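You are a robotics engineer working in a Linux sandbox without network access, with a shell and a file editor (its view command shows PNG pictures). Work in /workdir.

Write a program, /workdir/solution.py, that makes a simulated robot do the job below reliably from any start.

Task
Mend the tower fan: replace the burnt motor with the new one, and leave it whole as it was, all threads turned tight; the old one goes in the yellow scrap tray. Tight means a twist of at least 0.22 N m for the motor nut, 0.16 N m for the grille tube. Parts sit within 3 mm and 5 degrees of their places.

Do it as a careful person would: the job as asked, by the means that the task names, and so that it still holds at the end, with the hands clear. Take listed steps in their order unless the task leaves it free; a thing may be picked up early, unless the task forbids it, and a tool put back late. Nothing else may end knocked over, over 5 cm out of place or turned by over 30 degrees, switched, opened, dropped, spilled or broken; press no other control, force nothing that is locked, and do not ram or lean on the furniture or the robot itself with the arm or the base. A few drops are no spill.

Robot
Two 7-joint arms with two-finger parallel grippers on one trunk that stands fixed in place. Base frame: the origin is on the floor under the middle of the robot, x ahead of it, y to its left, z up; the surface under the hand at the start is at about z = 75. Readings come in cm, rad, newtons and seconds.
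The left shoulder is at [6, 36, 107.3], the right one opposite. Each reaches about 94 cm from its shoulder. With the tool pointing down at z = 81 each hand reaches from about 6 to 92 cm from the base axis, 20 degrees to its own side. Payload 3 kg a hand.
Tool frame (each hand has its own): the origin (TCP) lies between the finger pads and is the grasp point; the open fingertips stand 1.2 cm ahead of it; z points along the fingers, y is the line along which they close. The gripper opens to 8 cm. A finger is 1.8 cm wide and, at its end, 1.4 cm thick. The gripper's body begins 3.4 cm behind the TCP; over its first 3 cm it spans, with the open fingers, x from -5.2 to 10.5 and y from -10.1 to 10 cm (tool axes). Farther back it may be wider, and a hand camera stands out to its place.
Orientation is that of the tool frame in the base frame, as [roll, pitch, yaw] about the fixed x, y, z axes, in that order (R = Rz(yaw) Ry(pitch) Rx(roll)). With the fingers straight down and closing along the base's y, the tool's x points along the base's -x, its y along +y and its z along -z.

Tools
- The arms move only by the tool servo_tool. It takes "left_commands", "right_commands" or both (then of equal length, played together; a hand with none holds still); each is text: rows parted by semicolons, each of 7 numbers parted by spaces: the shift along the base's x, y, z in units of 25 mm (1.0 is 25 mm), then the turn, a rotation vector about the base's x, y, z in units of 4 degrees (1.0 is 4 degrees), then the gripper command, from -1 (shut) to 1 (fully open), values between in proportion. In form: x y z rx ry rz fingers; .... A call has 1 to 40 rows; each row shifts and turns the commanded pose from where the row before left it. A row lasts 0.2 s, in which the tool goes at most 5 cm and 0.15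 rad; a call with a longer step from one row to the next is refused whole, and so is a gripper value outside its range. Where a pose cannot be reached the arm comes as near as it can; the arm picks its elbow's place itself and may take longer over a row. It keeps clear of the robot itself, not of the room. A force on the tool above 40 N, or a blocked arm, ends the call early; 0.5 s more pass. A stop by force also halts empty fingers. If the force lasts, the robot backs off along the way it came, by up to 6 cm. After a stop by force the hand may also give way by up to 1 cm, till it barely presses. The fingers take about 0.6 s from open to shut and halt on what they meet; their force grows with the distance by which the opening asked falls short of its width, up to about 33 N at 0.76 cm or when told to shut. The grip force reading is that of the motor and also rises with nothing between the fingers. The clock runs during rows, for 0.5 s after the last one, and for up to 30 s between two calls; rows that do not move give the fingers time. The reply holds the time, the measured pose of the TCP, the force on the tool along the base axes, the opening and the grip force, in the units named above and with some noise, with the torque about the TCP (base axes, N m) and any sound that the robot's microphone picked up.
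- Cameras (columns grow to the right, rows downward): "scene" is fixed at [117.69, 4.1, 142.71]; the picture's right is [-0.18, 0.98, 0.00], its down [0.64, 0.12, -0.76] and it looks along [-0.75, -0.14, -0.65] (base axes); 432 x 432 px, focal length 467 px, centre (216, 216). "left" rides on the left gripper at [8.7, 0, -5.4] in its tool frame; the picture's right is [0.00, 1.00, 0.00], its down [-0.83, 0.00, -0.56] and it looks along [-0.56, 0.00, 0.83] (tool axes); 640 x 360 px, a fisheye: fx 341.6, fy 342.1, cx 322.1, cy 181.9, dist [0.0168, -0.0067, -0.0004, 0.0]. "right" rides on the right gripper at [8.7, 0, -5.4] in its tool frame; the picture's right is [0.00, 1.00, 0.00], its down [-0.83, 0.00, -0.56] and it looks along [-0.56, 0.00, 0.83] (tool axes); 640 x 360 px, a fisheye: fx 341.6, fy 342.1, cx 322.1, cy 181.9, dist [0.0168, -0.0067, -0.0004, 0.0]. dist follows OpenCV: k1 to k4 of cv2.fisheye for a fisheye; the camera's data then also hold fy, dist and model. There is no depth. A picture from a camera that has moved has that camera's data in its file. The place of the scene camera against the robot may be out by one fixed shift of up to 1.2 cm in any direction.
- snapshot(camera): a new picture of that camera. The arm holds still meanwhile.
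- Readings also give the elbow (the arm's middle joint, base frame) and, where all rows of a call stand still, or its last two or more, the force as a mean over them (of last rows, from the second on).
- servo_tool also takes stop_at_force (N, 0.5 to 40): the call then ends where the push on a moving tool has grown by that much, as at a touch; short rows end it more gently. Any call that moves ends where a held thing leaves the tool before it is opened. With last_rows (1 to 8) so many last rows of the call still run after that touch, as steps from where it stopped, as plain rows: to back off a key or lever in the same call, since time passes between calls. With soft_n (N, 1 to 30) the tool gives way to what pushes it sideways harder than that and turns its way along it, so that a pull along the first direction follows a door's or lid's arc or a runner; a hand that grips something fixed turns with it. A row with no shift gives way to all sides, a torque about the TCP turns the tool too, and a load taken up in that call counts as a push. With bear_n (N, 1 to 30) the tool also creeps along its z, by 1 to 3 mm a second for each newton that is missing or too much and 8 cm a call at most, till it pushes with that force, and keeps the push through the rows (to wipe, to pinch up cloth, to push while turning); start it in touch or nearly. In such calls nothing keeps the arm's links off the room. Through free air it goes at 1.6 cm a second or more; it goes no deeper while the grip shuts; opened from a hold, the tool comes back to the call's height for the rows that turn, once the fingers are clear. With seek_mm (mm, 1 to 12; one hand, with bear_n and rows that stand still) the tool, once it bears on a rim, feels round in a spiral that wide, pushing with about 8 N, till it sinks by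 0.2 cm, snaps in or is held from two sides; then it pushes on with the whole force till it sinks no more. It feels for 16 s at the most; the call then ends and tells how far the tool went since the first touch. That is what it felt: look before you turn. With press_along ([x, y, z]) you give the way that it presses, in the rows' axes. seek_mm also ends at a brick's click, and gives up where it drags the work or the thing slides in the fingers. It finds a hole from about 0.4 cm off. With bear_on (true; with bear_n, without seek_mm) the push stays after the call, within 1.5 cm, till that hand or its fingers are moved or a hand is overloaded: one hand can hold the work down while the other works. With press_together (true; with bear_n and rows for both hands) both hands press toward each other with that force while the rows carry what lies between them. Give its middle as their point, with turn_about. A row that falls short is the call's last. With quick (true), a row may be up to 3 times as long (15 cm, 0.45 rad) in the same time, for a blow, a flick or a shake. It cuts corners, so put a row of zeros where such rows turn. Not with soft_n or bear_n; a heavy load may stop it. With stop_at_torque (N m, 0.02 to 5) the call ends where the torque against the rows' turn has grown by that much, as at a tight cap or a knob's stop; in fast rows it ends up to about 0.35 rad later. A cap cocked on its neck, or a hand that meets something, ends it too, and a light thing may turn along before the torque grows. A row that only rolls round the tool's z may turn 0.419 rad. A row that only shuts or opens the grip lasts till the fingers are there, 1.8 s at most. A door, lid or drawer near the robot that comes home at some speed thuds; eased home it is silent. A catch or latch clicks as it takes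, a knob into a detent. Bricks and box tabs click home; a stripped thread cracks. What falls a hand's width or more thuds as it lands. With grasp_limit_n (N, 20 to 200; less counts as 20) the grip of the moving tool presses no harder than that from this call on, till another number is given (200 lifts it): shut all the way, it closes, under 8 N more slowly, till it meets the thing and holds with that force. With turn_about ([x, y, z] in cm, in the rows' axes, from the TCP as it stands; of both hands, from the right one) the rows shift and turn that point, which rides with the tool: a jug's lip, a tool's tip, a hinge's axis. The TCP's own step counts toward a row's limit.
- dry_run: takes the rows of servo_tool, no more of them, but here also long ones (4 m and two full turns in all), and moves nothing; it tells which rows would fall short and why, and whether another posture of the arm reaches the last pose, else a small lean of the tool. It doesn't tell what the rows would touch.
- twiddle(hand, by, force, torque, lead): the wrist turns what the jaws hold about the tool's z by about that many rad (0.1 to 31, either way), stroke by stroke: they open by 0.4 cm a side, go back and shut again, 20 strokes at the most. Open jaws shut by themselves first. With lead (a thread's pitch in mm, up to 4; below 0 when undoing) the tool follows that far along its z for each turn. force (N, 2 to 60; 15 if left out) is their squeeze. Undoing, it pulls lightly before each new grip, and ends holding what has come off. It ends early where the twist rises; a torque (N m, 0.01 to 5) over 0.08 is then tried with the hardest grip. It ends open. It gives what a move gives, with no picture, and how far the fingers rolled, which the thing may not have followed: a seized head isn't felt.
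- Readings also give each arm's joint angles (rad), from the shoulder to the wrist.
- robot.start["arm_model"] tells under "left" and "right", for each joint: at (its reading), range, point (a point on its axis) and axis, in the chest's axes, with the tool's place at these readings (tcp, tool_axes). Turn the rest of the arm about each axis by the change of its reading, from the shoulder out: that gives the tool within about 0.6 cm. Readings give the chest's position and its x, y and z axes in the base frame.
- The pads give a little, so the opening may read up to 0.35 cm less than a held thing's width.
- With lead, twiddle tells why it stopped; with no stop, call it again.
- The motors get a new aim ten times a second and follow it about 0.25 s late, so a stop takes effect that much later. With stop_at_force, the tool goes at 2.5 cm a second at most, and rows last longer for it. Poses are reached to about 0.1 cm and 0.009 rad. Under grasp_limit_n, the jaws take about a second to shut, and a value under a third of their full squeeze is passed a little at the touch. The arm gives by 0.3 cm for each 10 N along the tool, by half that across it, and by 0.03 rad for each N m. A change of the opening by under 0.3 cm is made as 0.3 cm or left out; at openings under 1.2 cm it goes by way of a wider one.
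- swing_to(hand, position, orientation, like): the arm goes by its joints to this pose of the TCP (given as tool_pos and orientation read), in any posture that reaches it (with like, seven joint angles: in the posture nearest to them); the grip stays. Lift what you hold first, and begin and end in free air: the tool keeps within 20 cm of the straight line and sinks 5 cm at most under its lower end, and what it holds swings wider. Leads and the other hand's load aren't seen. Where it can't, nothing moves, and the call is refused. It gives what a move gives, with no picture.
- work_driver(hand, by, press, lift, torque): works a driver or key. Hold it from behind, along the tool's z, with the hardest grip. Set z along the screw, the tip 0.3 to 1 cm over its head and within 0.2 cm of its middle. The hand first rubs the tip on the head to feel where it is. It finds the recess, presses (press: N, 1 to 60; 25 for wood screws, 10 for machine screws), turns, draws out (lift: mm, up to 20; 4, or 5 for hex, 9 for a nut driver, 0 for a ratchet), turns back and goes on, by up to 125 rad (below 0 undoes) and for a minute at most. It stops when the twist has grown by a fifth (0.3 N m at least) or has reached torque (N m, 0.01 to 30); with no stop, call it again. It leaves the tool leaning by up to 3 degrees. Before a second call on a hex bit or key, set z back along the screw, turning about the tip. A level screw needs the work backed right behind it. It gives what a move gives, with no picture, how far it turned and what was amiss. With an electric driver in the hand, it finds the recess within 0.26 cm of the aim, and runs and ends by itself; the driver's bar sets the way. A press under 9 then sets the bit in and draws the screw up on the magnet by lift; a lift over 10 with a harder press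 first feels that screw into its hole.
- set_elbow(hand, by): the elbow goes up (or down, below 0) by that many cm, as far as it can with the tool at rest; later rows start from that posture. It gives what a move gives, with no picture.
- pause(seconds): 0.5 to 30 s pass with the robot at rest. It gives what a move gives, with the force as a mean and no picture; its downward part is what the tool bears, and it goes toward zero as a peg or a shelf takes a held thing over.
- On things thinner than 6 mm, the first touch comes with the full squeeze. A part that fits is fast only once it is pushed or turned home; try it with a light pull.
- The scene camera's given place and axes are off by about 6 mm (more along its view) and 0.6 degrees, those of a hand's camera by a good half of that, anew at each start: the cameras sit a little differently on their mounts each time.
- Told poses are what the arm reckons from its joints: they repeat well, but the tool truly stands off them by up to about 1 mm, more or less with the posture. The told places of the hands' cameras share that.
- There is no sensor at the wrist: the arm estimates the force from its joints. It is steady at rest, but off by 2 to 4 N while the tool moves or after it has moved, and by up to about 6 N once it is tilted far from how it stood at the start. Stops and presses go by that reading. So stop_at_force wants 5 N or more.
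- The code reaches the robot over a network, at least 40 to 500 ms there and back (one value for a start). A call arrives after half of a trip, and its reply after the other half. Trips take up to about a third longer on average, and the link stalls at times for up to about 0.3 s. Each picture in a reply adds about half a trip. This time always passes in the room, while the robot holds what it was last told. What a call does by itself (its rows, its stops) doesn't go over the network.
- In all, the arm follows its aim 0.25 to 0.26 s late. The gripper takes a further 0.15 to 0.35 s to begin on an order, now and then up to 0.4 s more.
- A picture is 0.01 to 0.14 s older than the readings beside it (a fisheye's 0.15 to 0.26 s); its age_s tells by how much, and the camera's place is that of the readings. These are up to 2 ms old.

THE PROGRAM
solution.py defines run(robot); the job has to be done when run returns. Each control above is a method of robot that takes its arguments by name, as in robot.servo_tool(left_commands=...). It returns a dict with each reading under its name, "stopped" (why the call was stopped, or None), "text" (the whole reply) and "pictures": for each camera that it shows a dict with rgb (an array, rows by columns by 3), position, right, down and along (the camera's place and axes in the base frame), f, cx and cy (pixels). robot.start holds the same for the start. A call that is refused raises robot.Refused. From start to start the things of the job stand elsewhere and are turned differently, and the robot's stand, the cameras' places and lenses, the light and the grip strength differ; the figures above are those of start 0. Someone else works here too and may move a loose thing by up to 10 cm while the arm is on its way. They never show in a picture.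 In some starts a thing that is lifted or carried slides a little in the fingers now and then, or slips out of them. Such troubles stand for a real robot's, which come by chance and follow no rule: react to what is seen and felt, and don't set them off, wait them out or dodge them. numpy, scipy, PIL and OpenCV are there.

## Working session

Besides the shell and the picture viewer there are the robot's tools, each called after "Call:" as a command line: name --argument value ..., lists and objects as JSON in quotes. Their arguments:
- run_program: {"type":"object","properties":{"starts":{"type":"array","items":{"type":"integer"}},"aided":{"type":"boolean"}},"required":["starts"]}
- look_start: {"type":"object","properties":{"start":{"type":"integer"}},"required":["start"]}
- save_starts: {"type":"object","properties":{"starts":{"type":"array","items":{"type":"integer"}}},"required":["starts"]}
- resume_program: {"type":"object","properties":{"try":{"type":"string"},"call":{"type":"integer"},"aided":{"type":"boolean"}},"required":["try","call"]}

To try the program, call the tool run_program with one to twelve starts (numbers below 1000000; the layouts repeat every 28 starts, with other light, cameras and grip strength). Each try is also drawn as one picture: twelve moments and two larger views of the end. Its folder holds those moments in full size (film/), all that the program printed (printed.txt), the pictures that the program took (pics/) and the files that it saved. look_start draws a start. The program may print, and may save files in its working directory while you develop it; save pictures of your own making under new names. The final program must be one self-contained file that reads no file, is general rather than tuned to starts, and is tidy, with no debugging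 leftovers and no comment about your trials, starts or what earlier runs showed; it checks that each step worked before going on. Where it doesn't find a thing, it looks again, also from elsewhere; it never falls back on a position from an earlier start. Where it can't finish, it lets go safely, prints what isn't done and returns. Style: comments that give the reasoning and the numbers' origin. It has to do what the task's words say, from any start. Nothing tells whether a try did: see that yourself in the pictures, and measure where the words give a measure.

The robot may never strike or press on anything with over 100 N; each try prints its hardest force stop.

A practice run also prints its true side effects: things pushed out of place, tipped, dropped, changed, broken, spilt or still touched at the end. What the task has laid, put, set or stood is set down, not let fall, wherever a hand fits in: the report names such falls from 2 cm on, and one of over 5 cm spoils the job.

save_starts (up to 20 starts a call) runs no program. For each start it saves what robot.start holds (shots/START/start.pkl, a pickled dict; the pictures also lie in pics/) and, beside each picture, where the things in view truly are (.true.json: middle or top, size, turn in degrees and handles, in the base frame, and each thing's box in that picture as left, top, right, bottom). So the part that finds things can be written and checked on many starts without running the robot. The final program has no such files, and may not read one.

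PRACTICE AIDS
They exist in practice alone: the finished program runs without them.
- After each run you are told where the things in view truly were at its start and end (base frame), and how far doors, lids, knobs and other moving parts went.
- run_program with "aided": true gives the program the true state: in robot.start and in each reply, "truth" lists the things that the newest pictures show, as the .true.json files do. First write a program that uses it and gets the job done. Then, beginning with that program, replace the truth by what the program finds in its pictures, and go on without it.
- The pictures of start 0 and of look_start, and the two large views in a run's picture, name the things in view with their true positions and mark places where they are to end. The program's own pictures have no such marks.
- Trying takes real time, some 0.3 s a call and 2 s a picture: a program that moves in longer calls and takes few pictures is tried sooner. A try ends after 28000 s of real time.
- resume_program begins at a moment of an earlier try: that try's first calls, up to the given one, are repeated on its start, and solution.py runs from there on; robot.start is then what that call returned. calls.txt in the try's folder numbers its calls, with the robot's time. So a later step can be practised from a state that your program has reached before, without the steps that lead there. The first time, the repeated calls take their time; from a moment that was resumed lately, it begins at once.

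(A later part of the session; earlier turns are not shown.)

```bash
cd /workdir; cat src/20_view.py src/25_shape.py dev/core0.py dev/bundle.py
```

```text
# ---------------------------------------------------------------- pictures

def unit(v):
    v = np.asarray(v, float)
    return v / np.linalg.norm(v, axis=-1, keepdims=True)


def frame_about(axis):
    """A rotation whose third column is the given axis."""
    x = unit(np.cross([0, 1, 0] if abs(axis[1]) < 0.9 else [1, 0, 0], axis))
    return np.column_stack([x, np.cross(axis, x), axis])


def turn(axis, angle):
    return Rotation.from_rotvec(np.asarray(axis, float) * angle).as_matrix()


class View:
    """A hand camera's picture, with the place of the camera and of the tool that carries it."""

    def __init__(self, pic, opening, mount_shift):
        self.pic, self.opening = pic, opening
        self.rgb = pic["rgb"].astype(np.float32)
        self.height, self.width = self.rgb.shape[:2]
        self.axes = Rotation.from_matrix([pic["right"], pic["down"], pic["along"]]).as_matrix()
        self.tool_rot = self.axes.T @ CAMERA_AXES
        self.tool_pos = pic["position"] - self.tool_rot @ CAMERA_POS
        self.eye = pic["position"] + self.tool_rot @ mount_shift
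        # Edges are measured on the square root of the brightness, so dark parts count too.
        self.smooth = cv2.GaussianBlur(np.sqrt(self.rgb + 4), (0, 0), 0.8)
        self.usable = np.zeros((self.height, self.width), np.uint8)
        self.usable[3:-3, 3:-3] = 1
        for side in (-1, 1):
            corners = self.project(self.from_tool(finger_points(FINGER_HULL, opening, side)))
            cv2.fillConvexPoly(self.usable, cv2.convexHull(corners.round().astype(np.int32)), 0)

    def from_tool(self, points):
        return self.tool_pos + np.asarray(points) @ self.tool_rot.T

    def to_tool(self, points):
        return (np.asarray(points) - self.tool_pos) @ self.tool_rot

    def project(self, points):
        """Pixels of points in the base frame (OpenCV's fisheye model)."""
        c = (np.asarray(points) - self.eye) @ self.axes.T
        rho = np.hypot(c[..., 0], c[..., 1]) + 1e-9
        theta = np.minimum(np.arctan2(rho, c[..., 2]), 1.5)
        t2, k = theta * theta, self.pic["dist"]
        scale = theta * (1 + t2 * (k[0] + t2 * (k[1] + t2 * (k[2] + t2 * k[3])))) / rho
        return np.stack([self.pic["cx"] + self.pic["f"] * scale * c[..., 0],
                         self.pic["cy"] + self.pic["fy"] * scale * c[..., 1]], -1)

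    def lookup(self, image, pixels):
        """Nearest pixel's value; what is out of the picture lands on its unusable border."""
        u = np.clip(pixels[..., 0] + 0.5, 0, self.width - 1).astype(int)
        v = np.clip(pixels[..., 1] + 0.5, 0, self.height - 1).astype(int)
        return image[v, u]

    def find_edges(self, pixels, normals, reach):
        """The clearest edge within reach pixels along each normal: its offset and strength."""
        steps = np.arange(-reach - 1, reach + 1.01, 0.5)
        at = (pixels[:, None] + steps[:, None] * normals[:, None]).astype(np.float32)
        along = np.float32(normals[:, None, ::-1] * [1, -1])
        colours = sum(cv2.remap(self.smooth, at + k * along, None, cv2.INTER_CUBIC,
                                borderMode=cv2.BORDER_REPLICATE) for k in (-1, 0, 1)) / 3
        slope = np.linalg.norm(colours[:, 2:] - colours[:, :-2], axis=2)
        before, mid, after, steps = slope[:, :-2], slope[:, 1:-1], slope[:, 2:], steps[2:-2]
        peaks = np.where((mid >= before) & (mid >= after), mid, 0)
        best = np.argmax(peaks * np.exp(-0.5 * (steps / reach) ** 2), axis=1)
        b, m, a, strength = (x[np.arange(len(best)), best] for x in (before, mid, after, peaks))
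        fraction = np.clip((a - b) / np.maximum(2 * (2 * m - a - b), 1e-6), -0.5, 0.5)
        return steps[best] + 0.5 * fraction, strength


def finger_points(points, opening, side):
    """Tool coordinates of points on one finger (their y counts outward from the pad's face)."""
    return (np.asarray(points, float) + [0, opening / 2, 0]) * [1, side, 1]
# ---------------------------------------------------------------- turned parts in pictures

@dataclass
class Shape:
    """A turned part, in cm along its axis from its underside."""
    name: str
    bodies: list                                    # convex pieces with a clear outline: (radius, height) rings
    cores: list = field(default_factory=list)       # pieces that only hide things: (radius, from, to)
    wall_marks: list = field(default_factory=list)  # rings where the side changes its colour
    lid_marks: list = field(default_factory=list)   # rings where an upper face does
    bands: list = field(default_factory=list)       # colours of the side: (colour, radius, from, to)
    lids: list = field(default_factory=list)        # colours of upper faces: (colour, radius, height)

    def cylinders(self):
        spans = [(max(r for r, _ in b), b[0][1], b[-1][1]) for b in self.bodies]
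        return spans + self.cores

    @property
    def radius(self):
        return max(c[0] for c in self.cylinders())

    @property
    def height(self):
        return max(c[2] for c in self.cylinders())


@dataclass
class Pose:
    """Where a turned part is: the middle of its underside, and its axis."""
    foot: np.ndarray
    axis: np.ndarray = field(default_factory=lambda: np.array([0, 0, 1.0]))

    def at(self, height):
        return self.foot + height * self.axis

    def place(self, local):
        return self.foot + local @ frame_about(self.axis).T

    def local(self, points):
        return (points - self.foot) @ frame_about(self.axis)

    @property
    def tilt(self):
        return np.degrees(np.arccos(np.clip(self.axis[2], -1, 1)))


def ring_points(radius, height, angles):
    return np.stack(np.broadcast_arrays(radius * np.cos(angles), radius * np.sin(angles), height), -1)


def hidden_by(cylinders, points, eye, margin):
    """Which points the eye cannot see for the cylinders (all in the part's own axes)."""
    way = eye - points
    a = (way[:, :2] ** 2).sum(1) + 1e-9
    b = (way[:, :2] * points[:, :2]).sum(1)
    rise = np.where(np.abs(way[:, 2]) < 1e-9, 1e-9, way[:, 2])
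    hidden = np.zeros(len(points), bool)
    for radius, low, high in cylinders:
        disc = b * b - a * ((points[:, :2] ** 2).sum(1) - (radius + margin) ** 2)
        root = np.sqrt(np.maximum(disc, 0))
        t0, t1 = (low - margin - points[:, 2]) / rise, (high + margin - points[:, 2]) / rise
        enter = np.maximum(np.maximum((-b - root) / a, np.minimum(t0, t1)), 0)
        leave = np.minimum(np.minimum((-b + root) / a, np.maximum(t0, t1)), 1)
        hidden |= (disc > 0) & (enter < leave)
    return hidden


def outline(rings, eye, spacing):
    """Points along a convex body's outline as the eye sees it, and the outline's direction there."""
    angles = np.linspace(0, 2 * np.pi, 96, endpoint=False)
    points = np.vstack([ring_points(r, z, angles) for r, z in rings])
    seen = (points - eye) @ frame_about(unit(points.mean(0) - eye))
    flat = seen[:, :2] / np.maximum(seen[:, 2:], 0.1)
    order = cv2.convexHull(flat.astype(np.float32), returnPoints=False).ravel()
    order = np.append(order, order[0])
    run = np.append(0, np.cumsum(np.linalg.norm(np.diff(flat[order], axis=0), axis=1)))
    stops = np.arange(0, run[-1], spacing)
    here, ahead = (np.column_stack([np.interp(s, run, c) for c in points[order].T])
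                   for s in (stops, (stops + 0.2 * spacing) % run[-1]))
    return here, unit(ahead - here + 1e-9)


def visible_edges(view, shape, pose, others=()):
    """The part's edges that the picture should show: points and directions in its own axes."""
    eye = pose.local(view.eye)
    cylinders = shape.cylinders()
    spacing = 4 / view.pic["f"]                     # one point every four pixels
    pieces = []
    for i, rings in enumerate(shape.bodies):
        points, ways = outline(rings, eye, spacing)
        pieces.append((points, ways, ~hidden_by(cylinders[:i] + cylinders[i + 1:], points, eye, 0.08)))
    for mark in shape.wall_marks + shape.lid_marks:
        count = int(2 * np.pi * mark[0] / (spacing * np.linalg.norm(eye - [0, 0, mark[1]]))) + 6
        angles = np.linspace(0, 2 * np.pi, count, endpoint=False)
        points = ring_points(*mark, angles)
        facing = ring_points(1, 0, angles) if mark in shape.wall_marks else np.array([0, 0, 1.0])
        seen = ((unit(eye - points) * facing).sum(1) > 0.2) & ~hidden_by(cylinders, points + 0.12 * facing, eye, 0)
        pieces.append((points, ring_points(1, 0, angles + np.pi / 2), seen))
    points, ways, seen = (np.concatenate(p) for p in zip(*pieces))
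    world = pose.place(points)
    for other, where in others:
        seen &= ~hidden_by(other.cylinders(), where.local(world), where.local(view.eye), 0.25)
    seen &= view.lookup(view.usable, view.project(world)) > 0
    return points[seen], ways[seen]


def pixels_and_normals(view, points, ways):
    pixels = view.project(points)
    along = unit(view.project(points + 0.02 * ways) - pixels + 1e-9)
    return pixels, along[:, ::-1] * [1, -1]
import numpy as np, cv2, pickle, glob
from scipy.spatial.transform import Rotation
from dataclasses import dataclass, field
np.set_printoptions(precision=3,suppress=True,linewidth=200)
CAMERA_POS=np.array([8.66,0,-5.41])
CAMERA_AXES=np.array([[0,1,0],[-.8268,0,-.5625],[-.5625,0,.8268]])
FINGER_HULL=[(x,y,z) for x in(-1.15,1.15) for y,z in[(-.15,1.35),(1.6,1.35),(1.7,-.6),(3.6,-3.4),(1.5,-3.4),(-.15,-1.2)]]
exec(open('/workdir/src/20_view.py').read())
def load(f,shift=(0,0,0),h='left'):
    d=pickle.load(open(f,'rb'))
    v=View(d['pic'],d['state'][h+'_grip_width'],np.array(shift,float)); v.truth={t['name']:t for t in d['truth'] or []}; v.name=f
    return v
exec(open('/workdir/src/25_shape.py').read())
exec(open('/workdir/dev/core0.py').read())
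from scipy.optimize import least_squares
import sys
P=dict(b0z=.5,b1r=5.2,b1z=2.1,b2r=4.7,b2z=2.6,cr=2.9,cz=4.0, kr=1.6,kz=4.0,
  sr=1.65,sz=1.6,sh=.45, nr=2.2,nz=3.2,nh=.5, mr=1.2,mz=3.0,g0=1.6,g1=2.6,shr=.4,shz=4.8, dr=2.05,dz=9.0,dz1=4.8,dz0=1.0,pr=.3,pz=10.3,
  tr=2.8,cpr=2.9,cp0=12.4,cp1=15.1,cp2r=2.7,cp2=15.3)
def shapes(P):
    g=lambda *k:tuple(P[x] if isinstance(x,str) else x for x in k)
    return {'tower fan base':Shape('b',[[g('b1r','b0z'),g('b1r','b1z'),g('b2r','b2z')]],lid_marks=[g('cr','cz')],wall_marks=[g('b1r','b1z')],cores=[(1.6,2.6,4.0)]),
    'motor sleeve':Shape('s',[[g('sr',0.),g('sr','sz')]],lid_marks=[g('sh','sz'),g('sr','sz')]),
    'motor nut':Shape('n',[[g('nr',0.),g('nr','nz')]],lid_marks=[g('nh','nz'),g('nr','nz')]),
    'new motor':Shape('m',[[g('mr','g0'),g('mr','mz')],[g('shr',3.5),g('shr','shz')]],wall_marks=[g('mr','g1')],lid_marks=[g('mr','mz')]),
    'blower drum':Shape('d',[[g('dr',0.),g('dr','dz')]],lid_marks=[g('dr','dz'),g('pr','pz')],wall_marks=[]),
    'grille tube':Shape('t',[[g('tr',0.),g('tr','cp0'),g('cpr','cp0'),g('cpr','cp1'),g('cp2r','cp2')]],wall_marks=[g('cpr','cp0')])}
V=[load(f) for f in sorted(glob.glob('/workdir/runs/021_start1/m??.pkl'))]
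T={}
for v in V: T.update(v.truth)
names=list(shapes(P))
xy={n:np.array(T[n]['centre'][:2],float) for n in names}
cam=np.zeros(6)
for v in V: v.axes0=v.axes.copy()
def setcam(cam):
    for v in V:
        v.eye=v.pic['position']+v.tool_rot@cam[:3]
        v.axes=v.axes0@Rotation.from_rotvec(v.tool_rot@cam[3:]).as_matrix().T
def pose(n): return Pose(np.array([*xy[n],75.]))
def corr(reach):
    S=shapes(P); out=[]
    for v in V:
        for n in names:
            pts,w=visible_edges(v,S[n],pose(n),[(S[m],pose(m)) for m in names if m!=n])
            if len(pts)<5: continue
            px,nr=pixels_and_normals(v,pose(n).place(pts),w)
            off,st=v.find_edges(px,nr,reach)
            out.append((v,n,pts,px+nr*off[:,None],nr,np.clip(st/.5,0,1),off))
    return out
keys=list(P)
def sens(n,pts):
    # how each point moves with the profile numbers: nearest listed ring
    S=shapes({k:k for k in P})[n] if 0 else None
    sym=shapes({k:1000+i for i,k in enumerate(keys)})[n]; num=shapes(P)[n]
    rs=[x for b in sym.bodies for x in b]+sym.wall_marks+sym.lid_marks
    rn=np.array([x for b in num.bodies for x in b]+num.wall_marks+num.lid_marks)
    r=np.hypot(pts[:,0],pts[:,1]); d=np.hypot((r[:,None]-rn[:,0])*5,pts[:,2:3]-rn[:,1]); j=d.argmin(1)
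    ri=np.array([int(rs[k][0]-1000) if rs[k][0]>=1000 else -1 for k in j]); zi=np.array([int(rs[k][1]-1000) if rs[k][1]>=1000 and d[i,k]<.08 else -1 for i,k in enumerate(j)])
    return ri,zi,pts[:,:2]/r[:,None]
for it,reach in enumerate([12,10,8,6,4,4,3,3,3,2,2]):
    setcam(cam); C=corr(reach); Sn=[sens(c[1],c[2]) for c in C]
    free=it>=3
    def res(x):
        setcam(cam+x[:6]); d=np.append(x[6+2*len(names):],0)*free; out=[]
        for (v,n,pts,q,nr,w,_),(ri,zi,rad) in zip(C,Sn):
            i=names.index(n); p=pts.copy(); p[:,:2]+=rad*d[ri][:,None]; p[:,2]+=d[zi]
            out.append(w*((v.project(p+[*(xy[n]+x[6+2*i:8+2*i]),75])-q)*nr).sum(1))
        return np.concatenate(out+[x[6+2*len(names):]*3,(cam[3:]+x[3:6])*100])
    x=np.zeros(6+2*len(names)+len(keys))
    r0=res(x); J=np.column_stack([(res(x+e*1e-4)-r0)/1e-4 for e in np.eye(len(x))])
    for k in range(8):
        r=r0+J@x; w=1/(1+(r/max(.7,reach/4))**2); x=np.linalg.solve(J.T@(J*w[:,None])+1e-6*np.eye(len(x)),-J.T@(w*r0))
    cam+=x[:6]
    for i,n in enumerate(names): xy[n]=xy[n]+x[6+2*i:8+2*i]
    if free:
        for k,d in zip(keys,x[6+2*len(names):]): P[k]+=d
    print(reach,cam[:3],np.degrees(cam[3:]),np.median(np.abs(r0)))
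print({k:round(float(v),2) for k,v in P.items()}); print({n:(xy[n]-T[n]['centre'][:2]).round(2) for n in names})
pickle.dump(cam,open('/workdir/dev/cam1.pkl','wb'))
setcam(cam); C=corr(2)
ims=[]
for k in [12,13,14,15,16,19]:
    v=V[k]; im=cv2.resize(v.pic['rgb'],None,fx=2,fy=2,interpolation=cv2.INTER_CUBIC)
    for c in C:
        if c[0] is v:
            for p in v.project(pose(c[1]).place(c[2])): cv2.circle(im,tuple(np.round(p*2+.5).astype(int)),1,(255,0,0),-1)
    ims.append(im[:640,380:900] if k not in(14,15) else im[:640,250:770] if k==14 else im[:640,620:1140])
cv2.imwrite('/workdir/v/a.png',np.vstack([np.hstack(ims[:3]),np.hstack(ims[3:])])[:,:,::-1])
```

```bash
cd /workdir; cat lib0.py mk.sh mont.py; cat v/ov.txt; cat shots/0/pics/000_scene.true.json
```

```text
import numpy as np, cv2, pickle, time
from scipy.spatial.transform import Rotation as Rot
np.set_printoptions(precision=2,suppress=True,linewidth=200)
def Rz(a): return Rot.from_euler('z',a).as_matrix()
def Ry(a): return Rot.from_euler('y',a).as_matrix()
DOWN=np.diag([-1.,1,-1])
def down(yaw,lean=0): return Rz(np.radians(yaw))@Ry(-np.radians(lean))@DOWN
class R:
    def __init__(s,robot):
        s.r=robot; s.last=robot.start; s.g={h:(1 if s.last[h+'_grip_width']>7.9 else -1 if s.last[h+'_gripper_force']>3 else s.last[h+'_grip_width']/4-1) for h in('left','right')}; s.n=0
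        s.cmd={}
        for h in s.g: s.sync(h)
        s.truth={}; s.note(robot.start)
    def note(s,r):
        for t in r.get('truth') or []: s.truth[t['name']]=t
    def sync(s,h): s.cmd[h]=(s.pos(h),s.rot(h))
    def pos(s,h): return np.array(s.last[h+'_tool_pos'])
    def rot(s,h): return Rot.from_euler('xyz',s.last[h+'_orientation']).as_matrix()
    def call(s,name,**k):
        r=getattr(s.r,name)(**k)
        if 'left_tool_pos' in r: s.last=r
        s.note(r)
        return r
    def do(s,name,hand,**k):
        r=s.call(name,hand=hand,**k); s.sync(hand); s.say(hand,name,r); return r
    def rows(s,h,p,Rm=None,g=None,step=4.,astep=.12,still=0):
        if g is not None: s.g[h]=g
        p0,R0=s.cmd[h]
        if Rm is None: Rm=R0
        d=np.array(p,float)-p0
        w=Rot.from_matrix(Rm@R0.T).as_rotvec()
        n=int(max(1,np.ceil(np.linalg.norm(d)/step),np.ceil(np.linalg.norm(w)/astep)))
        s.cmd[h]=(np.array(p,float),Rm)
        row=' '.join('%.5f'%v for v in [*(d/n/2.5),*(np.degrees(w)/n/4),s.g[h]])
        return ';'.join([row]*n+['0 0 0 0 0 0 %.4f'%s.g[h]]*still)
    def move(s,h,p,Rm=None,g=None,step=4.,astep=.12,still=0,**k):
        r=s.call('servo_tool',**{h+'_commands':s.rows(h,p,Rm,g,step,astep,still)},**k)
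        if r['stopped'] or 'bear_n' in k or 'soft_n' in k: s.sync(h)
        s.say(h,'move',r); return r
    def rel(s,h,d,turn=0,**k):
        return s.move(h,s.cmd[h][0]+d,Rz(turn)@s.cmd[h][1],**k)
    def grip(s,h,w,still=2,**k):
        return s.move(h,s.cmd[h][0],g=w/4-1,still=still,**k)
    def say(s,h,what,r):
        ex={k:v for k,v in r.items() if not k.startswith(('left','right','chest','text','pict','time','stop','truth'))}
        tail=[l for l in r['text'].split('\n') if not l.startswith(('left_','right_','chest','time','stops so')) and 'joints allow' not in l]
        print('%5.1f'%r['time'],what,h[0],r[h+'_tool_pos'],'yaw %.0f'%np.degrees(np.arctan2(-s.rot(h)[0,1],s.rot(h)[1,1])),'F',r[h+'_ft_force'],'T',r[h+'_ft_torque'],'w',r[h+'_grip_width'],r[h+'_gripper_force'],'|'.join(tail))
    def snap(s,cam,name,show=False):
        r=s.r.snapshot(camera=cam); s.note(r)
        p=r['pictures'][cam]
        pickle.dump(dict(pic=p,truth=r.get('truth'),state={k:v for k,v in s.last.items() if k not in('pictures',)}),open(name+'.pkl','wb'))
        cv2.imwrite(name+'.png',p['rgb'][:,:,::-1])
        if show:
            for t in r.get('truth') or []:
                if 'leaflet' not in t['name'] and 'tray' not in t['name']: print('     ',t['name'],t.get('centre'),t['size'],t['yaw'],t.get('tilt'),t.get('foot_top_z'))
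        return r
def campose(c,target,up=(0,0,1)):
    a=np.array(target,float)-c; a/=np.linalg.norm(a)
    rt=np.cross(a,up); rt/=np.linalg.norm(rt); dn=np.cross(a,rt)
    Cw=np.stack([rt,dn,a],1)
    Ct=np.array([[0,1,0],[-.8268,0,-.5625],[-.5625,0,.8268]]).T
    Rm=Rot.from_matrix(Cw@Ct.T).as_matrix()
    return np.array(c)-Rm@[8.7,0,-5.4],Rm
def brief(s,cam='left',name='x'):
    r=s.snap(cam,name)
    print('      ','; '.join('%s %s y%s t%s'%(t['name'].replace('tower fan ',''),t.get('centre'),t['yaw'],t.get('tilt')) for t in r.get('truth') or [] if 'leaflet' not in t['name'] and 'tray' not in t['name']))
def side(head,tilt):
    h,t=np.radians([head,tilt])
    z=np.array([np.cos(h)*np.cos(t),np.sin(h)*np.cos(t),-np.sin(t)]); x=np.array([np.cos(h)*np.sin(t),np.sin(h)*np.sin(t),np.cos(t)])
    return np.stack([x,np.cross(z,x),z],1)
def eul(Rm): return [float(v) for v in Rot.from_matrix(Rm).as_euler('xyz')]
def tr(s,*names,name='x',cam='left'):
    r=s.snap(cam,name)
    print('      ','; '.join('%s %s y%s t%s'%(t['name'].replace('tower fan ',''),t.get('centre'),t['yaw'],t.get('tilt')) for t in r.get('truth') or [] if any(n in t['name'] for n in names)))
def yaws(s,*names):
    r=s.r.snapshot(camera='left')
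    return {t['name'][-4:]:(t['yaw'],t['centre'][2]) for t in r['truth'] if any(n in t['name'] for n in names)}
def curve(s,n,bear,da,*names):
    say=s.say; s.say=lambda *a:None
    for i in range(n):
        r=s.rel('left',[0,0,0],turn=da,astep=.04,bear_n=bear,still=3)
        print(i,r['left_tool_pos'],'%.0f'%np.degrees(np.arctan2(-s.rot('left')[0,1],s.rot('left')[1,1])),r['left_ft_force'],r['left_ft_torque'][2],r['left_grip_width'],r.get('heard',''),yaws(s,*names))
    s.say=say
#!/bin/bash
cat /workdir/lib0.py - > /workdir/solution.py
import sys,cv2,numpy as np,glob
# usage: mont.py cols scale files...
c=int(sys.argv[1]); sc=float(sys.argv[2]); f=sys.argv[3:]
a=[cv2.imread(x) for x in f]
H=max(x.shape[0] for x in a);W=max(x.shape[1] for x in a)
b=[]
for x,n in zip(a,f):
    y=np.zeros((H,W,3),np.uint8); y[:x.shape[0],:x.shape[1]]=x
    y=cv2.resize(y,None,fx=sc,fy=sc,interpolation=cv2.INTER_CUBIC if sc>1 else cv2.INTER_AREA)
    cv2.putText(y,n.split('/')[-1][:-4],(3,14),0,.5,(0,0,255),1); b.append(y)
while len(b)%c:b.append(np.zeros_like(b[0]))
cv2.imwrite('/workdir/v/a.png',np.vstack([np.hstack(b[i:i+c]) for i in range(0,len(b),c)]))
0 L [66.57, 15.66, 115.88] R [51.18, -37.1, 111.57] cam [117.69   4.1  142.71] 467.1 [-0.01, 0.0, 107.3]
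     tower fan base [74.4, -12.4, 77.0] [10.4, 10.4, 4.0] 161.0 [75.0, 79.0]
     new motor [50.3, 11.0, 77.4] [2.4, 2.4, 4.8] 161.0 [75.0, 79.8]
     blower drum [74.4, -12.4, 86.5] [4.1, 4.1, 10.3] 161.0 [81.4, 91.7]
     grille tube [74.4, -12.4, 84.2] [5.7, 5.7, 13.2] 161.0 [77.6, 90.8]
     top cap [74.4, -12.4, 91.5] [5.8, 5.8, 2.9] 161.0 [90.0, 92.9]
     yellow scrap tray [45.3, -7.2, 75.4] [13.8, 9.8] -153.0 None
     tower fan leaflet [61.6, -33.8, 88.3] [42.0, 19.3, 26.5] 173.0 [75.0, 101.5]
1 L [46.43, 24.53, 111.34] R [62.38, -27.34, 107.8] cam [ 74.69  86.67 106.09] 404.5 [-0.0, 0.01, 107.31]
     tower fan base [74.3, 4.8, 77.0] [10.4, 10.4, 4.0] -137.0 [75.0, 79.0]
     new motor [68.3, 20.1, 77.4] [2.4, 2.4, 4.8] -168.0 [75.0, 79.8]
     blower drum [74.3, 4.8, 86.5] [4.1, 4.1, 10.3] -137.0 [81.4, 91.7]
     grille tube [74.3, 4.8, 84.2] [5.7, 5.7, 13.2] -137.0 [77.6, 90.8]
     top cap [74.3, 4.8, 91.5] [5.8, 5.8, 2.9] -137.0 [90.0, 92.9]
     yellow scrap tray [54.6, 0.3, 76.7] [15.0, 11.0, 3.5] -122.0 [75.0, 78.5]
2 L [50.7, 29.24, 116.37] R [52.47, -20.22, 114.24] cam [ 67.66 -77.65 113.89] 412.8 [0.02, 0.01, 107.3]
     tower fan base [73.9, 12.1, 77.0] [10.4, 10.4, 4.0] -81.0 [75.0, 79.0]
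     new motor [64.0, 0.3, 77.4] [2.4, 2.4, 4.8] 99.0 [75.0, 79.8]
     blower drum [73.9, 12.1, 86.5] [4.1, 4.1, 10.3] -81.0 [81.4, 91.7]
     grille tube [73.9, 12.1, 84.2] [5.7, 5.7, 13.2] -81.0 [77.6, 90.8]
     top cap [73.9, 12.1, 91.5] [5.8, 5.8, 2.9] -81.0 [90.0, 92.9]
     yellow scrap tray [80.3, -10.0, 75.4] [13.8, 9.8] -64.0 None
3 L [53.35, 30.31, 113.13] R [54.65, -20.14, 110.4] cam [ 10.54  -5.31 150.96] 422.1 [-0.0, -0.01, 107.3]
     tower fan base [77.0, 13.6, 77.0] [10.4, 10.4, 4.0] -151.0 [75.0, 79.0]
     new motor [63.4, 12.8, 77.4] [2.4, 2.4, 4.8] 68.0 [75.0, 79.8]
     blower drum [77.0, 13.6, 86.5] [4.1, 4.1, 10.3] -151.0 [81.4, 91.7]
     grille tube [77.0, 13.6, 84.2] [5.7, 5.7, 13.2] -151.0 [77.6, 90.8]
     top cap [77.0, 13.6, 91.5] [5.8, 5.8, 2.9] -151.0 [90.0, 92.9]
     yellow scrap tray [59.5, -8.2, 76.7] [15.0, 11.0, 3.5] -170.0 [75.0, 78.5]
4 L [48.35, 29.27, 111.7] R [65.16, -11.94, 109.15] cam [ 82.4   92.52 106.92] 448.9 [0.02, 0.01, 107.29]
     tower fan base [73.5, 18.3, 77.0] [10.4, 10.4, 4.0] -117.0 [75.0, 79.0]
     new motor [65.1, 27.5, 77.4] [2.4, 2.4, 4.8] 106.0 [75.0, 79.8]
     blower drum [73.5, 18.3, 86.5] [4.1, 4.1, 10.3] -117.0 [81.4, 91.7]
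     grille tube [73.5, 18.3, 84.2] [5.7, 5.7, 13.2] -117.0 [77.6, 90.8]
     top cap [73.5, 18.3, 91.5] [5.8, 5.8, 2.9] -117.0 [90.0, 92.9]
     yellow scrap tray [66.0, -9.6, 76.7] [15.0, 11.0, 3.5] -107.0 [75.0, 78.5]
5 L [49.59, 34.85, 115.1] R [63.69, -22.67, 108.09] cam [ 20.75 -63.9  109.13] 464.1 [0.0, 0.01, 107.31]
     tower fan base [77.6, 14.5, 77.0] [10.4, 10.4, 4.0] -130.0 [75.0, 79.0]
     new motor [68.7, 3.0, 77.4] [2.4, 2.4, 4.8] 144.0 [75.0, 79.8]
     blower drum [77.6, 14.5, 86.5] [4.1, 4.1, 10.3] -130.0 [81.4, 91.7]
     grille tube [77.6, 14.5, 84.2] [5.7, 5.7, 13.2] -130.0 [77.6, 90.8]
     top cap [77.6, 14.5, 91.5] [5.8, 5.8, 2.9] -130.0 [90.0, 92.9]
     yellow scrap tray [78.2, -18.7, 76.7] [15.0, 11.0, 3.5] 116.0 [75.0, 78.5]
6 L [59.2, 31.18, 118.3] R [64.87, -20.59, 117.52] cam [  47.89 -108.78  117.51] 593.5 [0.01, -0.01, 107.29]
     tower fan base [75.0, 11.3, 77.0] [10.4, 10.4, 4.0] -54.0 [75.0, 79.0]
     new motor [61.0, -18.0, 77.4] [2.4, 2.4, 4.8] -4.0 [75.0, 79.8]
     blower drum [75.0, 11.3, 86.5] [4.1, 4.1, 10.3] -54.0 [81.4, 91.7]
     grille tube [75.0, 11.3, 84.2] [5.7, 5.7, 13.2] -54.0 [77.6, 90.8]
     top cap [75.0, 11.3, 91.5] [5.8, 5.8, 2.9] -54.0 [90.0, 92.9]
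     yellow scrap tray [73.8, -11.4, 76.7] [15.0, 11.0, 3.5] 49.0 [75.0, 78.5]
7 L [60.37, 28.92, 116.43] R [62.47, -12.46, 114.18] cam [  47.51 -141.68  128.91] 593.5 [0.0, 0.01, 107.31]
     tower fan base [76.5, 12.2, 77.0] [10.4, 10.4, 4.0] -33.0 [75.0, 79.0]
     new motor [85.0, 1.5, 77.4] [2.4, 2.4, 4.8] 45.0 [75.0, 79.8]
     blower drum [76.5, 12.2, 86.5] [4.1, 4.1, 10.3] -33.0 [81.4, 91.7]
     grille tube [76.5, 12.2, 84.2] [5.7, 5.7, 13.2] -33.0 [77.6, 90.8]
     top cap [76.5, 12.2, 91.5] [5.8, 5.8, 2.9] -33.0 [90.0, 92.9]
     yellow scrap tray [77.6, -12.9, 76.7] [15.0, 11.0, 3.5] -110.0 [75.0, 78.5]
8 L [43.97, 27.47, 112.58] R [61.88, -21.49, 116.13] cam [ 20.41 -72.31 109.09] 479.0 [-0.02, -0.01, 107.31]
     tower fan base [79.2, 10.0, 77.0] [10.4, 10.4, 4.0] -129.0 [75.0, 79.0]
     new motor [62.0, -7.7, 77.4] [2.4, 2.4, 4.8] -3.0 [75.0, 79.8]
     blower drum [79.2, 10.0, 86.5] [4.1, 4.1, 10.3] -129.0 [81.4, 91.7]
     grille tube [79.2, 10.0, 84.2] [5.7, 5.7, 13.2] -129.0 [77.6, 90.8]
     top cap [79.2, 10.0, 91.5] [5.8, 5.8, 2.9] -129.0 [90.0, 92.9]
     yellow scrap tray [82.2, -25.3, 75.4] [13.8, 9.8] -81.0 None
9 L [63.82, 26.6, 111.76] R [67.24, -18.48, 117.36] cam [  5.95 -89.52 125.86] 593.5 [-0.01, -0.01, 107.31]
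     tower fan base [79.2, 10.6, 77.0] [10.4, 10.4, 4.0] -96.0 [75.0, 79.0]
     new motor [78.3, -5.4, 77.4] [2.4, 2.4, 4.8] -17.0 [75.0, 79.8]
     blower drum [79.2, 10.6, 86.5] [4.1, 4.1, 10.3] -96.0 [81.4, 91.7]
     grille tube [79.2, 10.6, 84.2] [5.7, 5.7, 13.2] -96.0 [77.6, 90.8]
     top cap [79.2, 10.6, 91.5] [5.8, 5.8, 2.9] -96.0 [90.0, 92.9]
     yellow scrap tray [79.8, -19.7, 76.7] [15.0, 11.0, 3.5] -121.0 [75.0, 78.5]
10 L [54.6, 36.83, 115.65] R [57.81, -14.31, 108.84] cam [ 20.98 -90.36 122.96] 593.5 [-0.02, -0.0, 107.28]
     tower fan base [66.3, 15.4, 77.0] [10.4, 10.4, 4.0] -149.0 [75.0, 79.0]
     new motor [88.3, 5.5, 77.4] [2.4, 2.4, 4.8] -74.0 [75.0, 79.8]
     blower drum [66.3, 15.4, 86.5] [4.1, 4.1, 10.3] -149.0 [81.4, 91.7]
     grille tube [66.3, 15.4, 84.2] [5.7, 5.7, 13.2] -149.0 [77.6, 90.8]
     top cap [66.3, 15.4, 91.5] [5.8, 5.8, 2.9] -149.0 [90.0, 92.9]
     yellow scrap tray [77.4, -6.9, 76.7] [15.0, 11.0, 3.5] -46.0 [75.0, 78.5]
11 L [62.33, 22.91, 114.27] R [51.11, -23.57, 112.85] cam [  28.16 -145.85  132.81] 593.5 [-0.0, -0.01, 107.28]
     tower fan base [72.9, 6.4, 77.0] [10.4, 10.4, 4.0] -121.0 [75.0, 79.0]
     new motor [60.0, -0.1, 77.4] [2.4, 2.4, 4.8] 125.0 [75.0, 79.8]
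     blower drum [72.9, 6.4, 86.5] [4.1, 4.1, 10.3] -121.0 [81.4, 91.7]
     grille tube [72.9, 6.4, 84.2] [5.7, 5.7, 13.2] -121.0 [77.6, 90.8]
     top cap [72.9, 6.4, 91.5] [5.8, 5.8, 2.9] -121.0 [90.0, 92.9]
     yellow scrap tray [68.3, -12.5, 76.7] [15.0, 11.0, 3.5] -102.0 [75.0, 78.5]
12 L [53.72, 28.56, 108.42] R [54.84, -21.81, 113.76] cam [ 87.72  84.98 114.43] 415.2 [0.0, 0.0, 107.29]
     tower fan base [74.6, 8.4, 77.0] [10.4, 10.4, 4.0] -57.0 [75.0, 79.0]
     new motor [64.9, 13.6, 77.4] [2.4, 2.4, 4.8] -34.0 [75.0, 79.8]
     blower drum [74.6, 8.4, 86.5] [4.1, 4.1, 10.3] -57.0 [81.4, 91.7]
     grille tube [74.6, 8.4, 84.2] [5.7, 5.7, 13.2] -57.0 [77.6, 90.8]
     top cap [74.6, 8.4, 91.5] [5.8, 5.8, 2.9] -57.0 [90.0, 92.9]
     yellow scrap tray [54.7, -5.3, 76.7] [15.0, 11.0, 3.5] -142.0 [75.0, 78.5]
13 L [54.17, 40.89, 116.65] R [53.26, -15.98, 111.45] cam [ 17.74 -94.29 119.45] 593.5 [0.01, 0.0, 107.32]
     tower fan base [66.1, 15.8, 77.0] [10.4, 10.4, 4.0] -137.0 [75.0, 79.0]
     new motor [76.4, 27.1, 77.4] [2.4, 2.4, 4.8] -55.0 [75.0, 79.8]
     blower drum [66.1, 15.8, 86.5] [4.1, 4.1, 10.3] -137.0 [81.4, 91.7]
     grille tube [66.1, 15.8, 84.2] [5.7, 5.7, 13.2] -137.0 [77.6, 90.8]
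     top cap [66.1, 15.8, 91.5] [5.8, 5.8, 2.9] -137.0 [90.0, 92.9]
     yellow scrap tray [75.4, -4.5, 76.7] [15.0, 11.0, 3.5] -129.0 [75.0, 78.5]
14 L [60.38, 13.73, 109.31] R [46.49, -31.52, 113.5] cam [ -6.6   -0.97 151.25] 211.9 [0.0, 0.01, 107.3]
     tower fan base [62.5, -15.6, 77.0] [10.4, 10.4, 4.0] 170.0 [75.0, 79.0]
     new motor [52.1, -12.0, 77.4] [2.4, 2.4, 4.8] 75.0 [75.0, 79.8]
     blower drum [62.5, -15.6, 86.5] [4.1, 4.1, 10.3] 170.0 [81.4, 91.7]
     grille tube [62.5, -15.6, 84.2] [5.7, 5.7, 13.2] 170.0 [77.6, 90.8]
     top cap [62.5, -15.6, 91.5] [5.8, 5.8, 2.9] 170.0 [90.0, 92.9]
     yellow scrap tray [54.8, 3.7, 76.7] [15.0, 11.0, 3.5] -102.0 [75.0, 78.5]
     tower fan leaflet [67.0, -36.7, 88.3] [42.0, 19.3, 26.5] 169.0 [75.0, 101.5]
15 L [58.8, 12.45, 116.61] R [50.99, -37.87, 116.61] cam [ -7.05   0.34 150.38] 168.2 [-0.02, -0.01, 107.3]
     tower fan base [75.0, -14.1, 77.0] [10.4, 10.4, 4.0] -120.0 [75.0, 79.0]
     new motor [59.6, -3.0, 77.4] [2.4, 2.4, 4.8] -131.0 [75.0, 79.8]
     blower drum [75.0, -14.1, 86.5] [4.1, 4.1, 10.3] -120.0 [81.4, 91.7]
     grille tube [75.0, -14.1, 84.2] [5.7, 5.7, 13.2] -120.0 [77.6, 90.8]
     top cap [75.0, -14.1, 91.5] [5.8, 5.8, 2.9] -120.0 [90.0, 92.9]
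     yellow scrap tray [46.5, -12.4, 75.4] [13.8, 9.8] -163.0 None
     tower fan leaflet [73.2, -40.3, 88.3] [42.0, 19.3, 26.5] 178.0 [75.0, 101.5]
16 L [52.71, 15.86, 115.86] R [51.76, -27.43, 111.23] cam [ 51.57 -63.06 149.77] 548.5 [-0.01, 0.03, 107.31]
     tower fan base [78.0, -2.5, 77.0] [10.4, 10.4, 4.0] -122.0 [75.0, 79.0]
     new motor [77.2, 9.4, 77.4] [2.4, 2.4, 4.8] 179.0 [75.0, 79.8]
     blower drum [78.0, -2.5, 86.5] [4.1, 4.1, 10.3] -122.0 [81.4, 91.7]
     grille tube [78.0, -2.5, 84.2] [5.7, 5.7, 13.2] -122.0 [77.6, 90.8]
     top cap [78.0, -2.5, 91.5] [5.8, 5.8, 2.9] -122.0 [90.0, 92.9]
     yellow scrap tray [71.9, -23.9, 76.7] [15.0, 11.0, 3.5] -72.0 [75.0, 78.5]
17 L [48.52, 36.1, 117.97] R [55.66, -15.96, 110.66] cam [ 27.5  -97.14 126.74] 593.5 [0.01, -0.0, 107.3]
     tower fan base [78.9, 16.0, 77.0] [10.4, 10.4, 4.0] -57.0 [75.0, 79.0]
     new motor [69.3, -3.7, 77.4] [2.4, 2.4, 4.8] 57.0 [75.0, 79.8]
     blower drum [78.9, 16.0, 86.5] [4.1, 4.1, 10.3] -57.0 [81.4, 91.7]
     grille tube [78.9, 16.0, 84.2] [5.7, 5.7, 13.2] -57.0 [77.6, 90.8]
     top cap [78.9, 16.0, 91.5] [5.8, 5.8, 2.9] -57.0 [90.0, 92.9]
     yellow scrap tray [86.6, -7.3, 75.4] [13.8, 9.8] 88.0 None
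18 L [55.97, 35.49, 108.27] R [60.06, -15.76, 110.6] cam [  63.2  -241.15  176.44] 593.5 [0.01, -0.01, 107.31]
     tower fan base [73.7, 17.0, 77.0] [10.4, 10.4, 4.0] -120.0 [75.0, 79.0]
     new motor [64.3, 3.9, 77.4] [2.4, 2.4, 4.8] -88.0 [75.0, 79.8]
     blower drum [73.7, 17.0, 86.5] [4.1, 4.1, 10.3] -120.0 [81.4, 91.7]
     grille tube [73.7, 17.0, 84.2] [5.7, 5.7, 13.2] -120.0 [77.6, 90.8]
     top cap [73.7, 17.0, 91.5] [5.8, 5.8, 2.9] -120.0 [90.0, 92.9]
     yellow scrap tray [78.7, -1.5, 76.7] [15.0, 11.0, 3.5] -119.0 [75.0, 78.5]
19 L [55.49, 26.72, 117.58] R [58.87, -22.44, 113.36] cam [   4.57 -185.08  156.27] 593.5 [0.01, -0.0, 107.29]
     tower fan base [70.1, 6.5, 77.0] [10.4, 10.4, 4.0] -76.0 [75.0, 79.0]
     new motor [68.8, -5.5, 77.4] [2.4, 2.4, 4.8] 50.0 [75.0, 79.8]
     blower drum [70.1, 6.5, 86.5] [4.1, 4.1, 10.3] -76.0 [81.4, 91.7]
     grille tube [70.1, 6.5, 84.2] [5.7, 5.7, 13.2] -76.0 [77.6, 90.8]
     top cap [70.1, 6.5, 91.5] [5.8, 5.8, 2.9] -76.0 [90.0, 92.9]
     yellow scrap tray [75.8, -18.3, 76.7] [15.0, 11.0, 3.5] -73.0 [75.0, 78.5]
20 L [45.66, 31.05, 112.67] R [63.84, -10.21, 112.11] cam [ 17.37 -43.45 117.13] 468.1 [0.0, 0.01, 107.3]
     tower fan base [82.5, 29.3, 77.0] [10.4, 10.4, 4.0] -5.0 [75.0, 79.0]
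     new motor [75.5, 14.1, 77.4] [2.4, 2.4, 4.8] -64.0 [75.0, 79.8]
     blower drum [82.5, 29.3, 86.5] [4.1, 4.1, 10.3] -5.0 [81.4, 91.7]
     grille tube [82.5, 29.3, 84.2] [5.7, 5.7, 13.2] -5.0 [77.6, 90.8]
     top cap [82.5, 29.3, 91.5] [5.8, 5.8, 2.9] -5.0 [90.0, 92.9]
     yellow scrap tray [81.6, -4.1, 76.7] [15.0, 11.0, 3.5] -101.0 [75.0, 78.5]
21 L [48.79, 21.26, 116.08] R [53.15, -15.42, 111.53] cam [ 50.75 -77.36 107.01] 541.9 [-0.0, -0.01, 107.31]
     tower fan base [75.6, 5.7, 77.0] [10.4, 10.4, 4.0] -139.0 [75.0, 79.0]
     new motor [62.8, -11.2, 77.4] [2.4, 2.4, 4.8] 63.0 [75.0, 79.8]
     blower drum [75.6, 5.7, 86.5] [4.1, 4.1, 10.3] -139.0 [81.4, 91.7]
     grille tube [75.6, 5.7, 84.2] [5.7, 5.7, 13.2] -139.0 [77.6, 90.8]
     top cap [75.6, 5.7, 91.5] [5.8, 5.8, 2.9] -139.0 [90.0, 92.9]
     yellow scrap tray [74.4, -15.1, 76.7] [15.0, 11.0, 3.5] -88.0 [75.0, 78.5]
22 L [49.53, 18.08, 109.05] R [44.93, -28.96, 112.3] cam [ -9.18  81.6  127.73] 593.5 [0.0, -0.0, 107.3]
     tower fan base [77.8, -13.0, 77.0] [10.4, 10.4, 4.0] -123.0 [75.0, 79.0]
     new motor [46.0, 6.7, 77.4] [2.4, 2.4, 4.8] -112.0 [75.0, 79.8]
     blower drum [77.8, -13.0, 86.5] [4.1, 4.1, 10.3] -123.0 [81.4, 91.7]
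     grille tube [77.8, -13.0, 84.2] [5.7, 5.7, 13.2] -123.0 [77.6, 90.8]
     top cap [77.8, -13.0, 91.5] [5.8, 5.8, 2.9] -123.0 [90.0, 92.9]
     yellow scrap tray [60.2, 2.2, 76.7] [15.0, 11.0, 3.5] -117.0 [75.0, 78.5]
     tower fan leaflet [72.9, -41.1, 88.3] [42.0, 19.3, 26.5] 178.0 [75.0, 101.5]
23 L [54.0, 35.3, 109.38] R [66.13, -12.57, 115.91] cam [ -6.57  -0.2  151.2 ] 214.9 [0.01, 0.0, 107.31]
     tower fan base [76.4, 15.3, 77.0] [10.4, 10.4, 4.0] -30.0 [75.0, 79.0]
     new motor [88.9, 8.4, 77.4] [2.4, 2.4, 4.8] -36.0 [75.0, 79.8]
     blower drum [76.4, 15.3, 86.5] [4.1, 4.1, 10.3] -30.0 [81.4, 91.7]
     grille tube [76.4, 15.3, 84.2] [5.7, 5.7, 13.2] -30.0 [77.6, 90.8]
     top cap [76.4, 15.3, 91.5] [5.8, 5.8, 2.9] -30.0 [90.0, 92.9]
     yellow scrap tray [82.8, -8.6, 76.7] [15.0, 11.0, 3.5] -82.0 [75.0, 78.5]
24 L [54.4, 42.42, 110.67] R [51.64, -11.48, 116.14] cam [  9.37 -84.02 117.86] 593.5 [-0.01, 0.01, 107.32]
     tower fan base [78.9, 27.6, 77.0] [10.4, 10.4, 4.0] -159.0 [75.0, 79.0]
     new motor [65.8, 7.2, 77.4] [2.4, 2.4, 4.8] 14.0 [75.0, 79.8]
     blower drum [78.8, 27.6, 86.5] [4.1, 4.1, 10.3] -159.0 [81.4, 91.7]
     grille tube [78.9, 27.6, 84.2] [5.7, 5.7, 13.2] -159.0 [77.6, 90.8]
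     top cap [78.9, 27.6, 91.5] [5.8, 5.8, 2.9] -159.0 [90.0, 92.9]
     yellow scrap tray [75.7, -9.1, 75.4] [13.8, 9.8] -111.0 None
25 L [57.01, 25.77, 115.17] R [64.84, -25.89, 113.57] cam [-46.34   9.36 123.54] 593.5 [0.01, 0.01, 107.31]
     tower fan base [70.6, 11.0, 77.0] [10.4, 10.4, 4.0] -162.0 [75.0, 79.0]
     new motor [55.8, 8.1, 77.4] [2.4, 2.4, 4.8] 84.0 [75.0, 79.8]
     blower drum [70.6, 11.0, 86.5] [4.1, 4.1, 10.3] -162.0 [81.4, 91.7]
     grille tube [70.6, 11.0, 84.2] [5.7, 5.7, 13.2] -162.0 [77.6, 90.8]
     top cap [70.6, 11.0, 91.5] [5.8, 5.8, 2.9] -162.0 [90.0, 92.9]
     yellow scrap tray [60.8, -11.0, 76.7] [15.0, 11.0, 3.5] -144.0 [75.0, 78.5]
26 L [54.1, 38.42, 117.77] R [61.88, -3.93, 117.17] cam [ 45.49 -60.58 109.1 ] 504.0 [-0.0, -0.02, 107.3]
     tower fan base [73.2, 24.9, 77.0] [10.4, 10.4, 4.0] -33.0 [75.0, 79.0]
     new motor [84.0, 16.1, 77.4] [2.4, 2.4, 4.8] 167.0 [75.0, 79.8]
     blower drum [73.2, 24.9, 86.5] [4.1, 4.1, 10.3] -33.0 [81.4, 91.7]
     grille tube [73.2, 24.9, 84.2] [5.7, 5.7, 13.2] -33.0 [77.6, 90.8]
     top cap [73.2, 24.9, 91.5] [5.8, 5.8, 2.9] -33.0 [90.0, 92.9]
     yellow scrap tray [76.8, -1.5, 76.7] [15.0, 11.0, 3.5] -114.0 [75.0, 78.5]
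27 L [46.74, 24.31, 113.78] R [62.37, -25.53, 107.73] cam [ 88.25  83.15 176.05] 593.5 [0.0, 0.0, 107.29]
     tower fan base [73.2, 9.6, 77.0] [10.4, 10.4, 4.0] -147.0 [75.0, 79.0]
     new motor [63.5, 23.6, 77.4] [2.4, 2.4, 4.8] 55.0 [75.0, 79.8]
     blower drum [73.2, 9.6, 86.5] [4.1, 4.1, 10.3] -147.0 [81.4, 91.7]
     grille tube [73.2, 9.6, 84.2] [5.7, 5.7, 13.2] -147.0 [77.6, 90.8]
     top cap [73.2, 9.6, 91.5] [5.8, 5.8, 2.9] -147.0 [90.0, 92.9]
     yellow scrap tray [54.9, -4.7, 76.7] [15.0, 11.0, 3.5] -151.0 [75.0, 78.5]
     tower fan leaflet [88.1, -4.7, 88.3] [42.0, 19.3, 26.5] -135.0 [75.0, 101.5]
28 L [64.95, 20.97, 112.08] R [53.56, -27.09, 117.16] cam [130.42  22.69 108.75] 474.6 [0.01, -0.01, 107.33]
     tower fan base [74.4, -12.4, 77.0] [10.4, 10.4, 4.0] 161.0 [75.0, 79.0]
     new motor [50.3, 11.0, 77.4] [2.4, 2.4, 4.8] 161.0 [75.0, 79.8]
     blower drum [74.4, -12.4, 86.5] [4.1, 4.1, 10.3] 161.0 [81.4, 91.7]
     grille tube [74.4, -12.4, 84.2] [5.7, 5.7, 13.2] 161.0 [77.6, 90.8]
     top cap [74.4, -12.4, 91.5] [5.8, 5.8, 2.9] 161.0 [90.0, 92.9]
     yellow scrap tray [45.3, -7.2, 75.4] [13.8, 9.8] -153.0 None
     tower fan leaflet [61.6, -33.8, 88.3] [42.0, 19.3, 26.5] 173.0 [75.0, 101.5]
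29 L [52.19, 19.63, 109.57] R [64.85, -24.16, 108.96] cam [ 14.9    1.28 154.76] 523.4 [0.0, -0.01, 107.29]
     tower fan base [74.3, 4.8, 77.0] [10.4, 10.4, 4.0] -137.0 [75.0, 79.0]
     new motor [68.3, 20.1, 77.4] [2.4, 2.4, 4.8] -168.0 [75.0, 79.8]
     blower drum [74.3, 4.8, 86.5] [4.1, 4.1, 10.3] -137.0 [81.4, 91.7]
     grille tube [74.3, 4.8, 84.2] [5.7, 5.7, 13.2] -137.0 [77.6, 90.8]
     top cap [74.3, 4.8, 91.5] [5.8, 5.8, 2.9] -137.0 [90.0, 92.9]
     yellow scrap tray [54.6, 0.3, 76.7] [15.0, 11.0, 3.5] -122.0 [75.0, 78.5]
     tower fan leaflet [98.9, -9.5, 88.3] [42.0, 19.3, 26.5] -128.0 [75.0, 101.5]
{"time_s": 0.0, "things": [{"name": "tower fan base", "centre": [74.4, -12.4, 77.0], "size": [10.4, 10.4, 4.0], "yaw": 161.0, "tilt": 0, "foot_top_z": [75.0, 79.0], "box": [130, 317, 194, 374]}, {"name": "new motor", "centre": [50.3, 11.0, 77.4], "size": [2.4, 2.4, 4.8], "yaw": 161.0, "tilt": 0, "foot_top_z": [75.0, 79.8], "box": [302, 247, 317, 269]}, {"name": "blower drum", "centre": [74.4, -12.4, 86.5], "size": [4.1, 4.1, 10.3], "yaw": 161.0, "tilt": 0, "foot_top_z": [81.4, 91.7], "box": [151, 305, 168, 334]}, {"name": "grille tube", "centre": [74.4, -12.4, 84.2], "size": [5.7, 5.7, 13.2], "yaw": 161.0, "tilt": 0, "foot_top_z": [77.6, 90.8], "box": [137, 289, 179, 350]}, {"name": "top cap", "centre": [74.4, -12.4, 91.5], "size": [5.8, 5.8, 2.9], "yaw": 161.0, "tilt": 0, "foot_top_z": [90.0, 92.9], "box": [135, 260, 176, 302]}, {"name": "yellow scrap tray", "top": [45.3, -7.2, 75.4], "size": [13.8, 9.8], "yaw": -153.0}, {"name": "tower fan leaflet", "centre": [61.6, -33.8, 88.3], "size": [42.0, 19.3, 26.5], "yaw": 173.0, "tilt": 0, "foot_top_z": [75.0, 101.5], "box": [0, 97, 161, 381]}]}
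```

```bash
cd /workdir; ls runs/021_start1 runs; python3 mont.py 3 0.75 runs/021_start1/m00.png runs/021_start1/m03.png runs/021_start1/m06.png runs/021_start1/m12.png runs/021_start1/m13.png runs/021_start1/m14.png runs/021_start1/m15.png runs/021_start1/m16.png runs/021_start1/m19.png
```

```text
runs:
003_start0
004_start1
005_start1
006_start1
007_start1
008_start1
009_start1
010_start1
011_start1
012_start1
013_start1
014_start1
015_start1
016_start1
017_start1
018_start1
019_start1
020_start1
021_start1

runs/021_start1:
calls.txt
film
film.png
m00.pkl
m00.png
m01.pkl
m01.png
m02.pkl
m02.png
m03.pkl
m03.png
m04.pkl
m04.png
m05.pkl
m05.png
m06.pkl
m06.png
m07.pkl
m07.png
m08.pkl
m08.png
m09.pkl
m09.png
m10.pkl
m10.png
m11.pkl
m11.png
m12.pkl
m12.png
m13.pkl
m13.png
m14.pkl
m14.png
m15.pkl
m15.png
m16.pkl
m16.png
m17.pkl
m17.png
m18.pkl
m18.png
m19.pkl
m19.png
pics
printed.txt
solution.py
```

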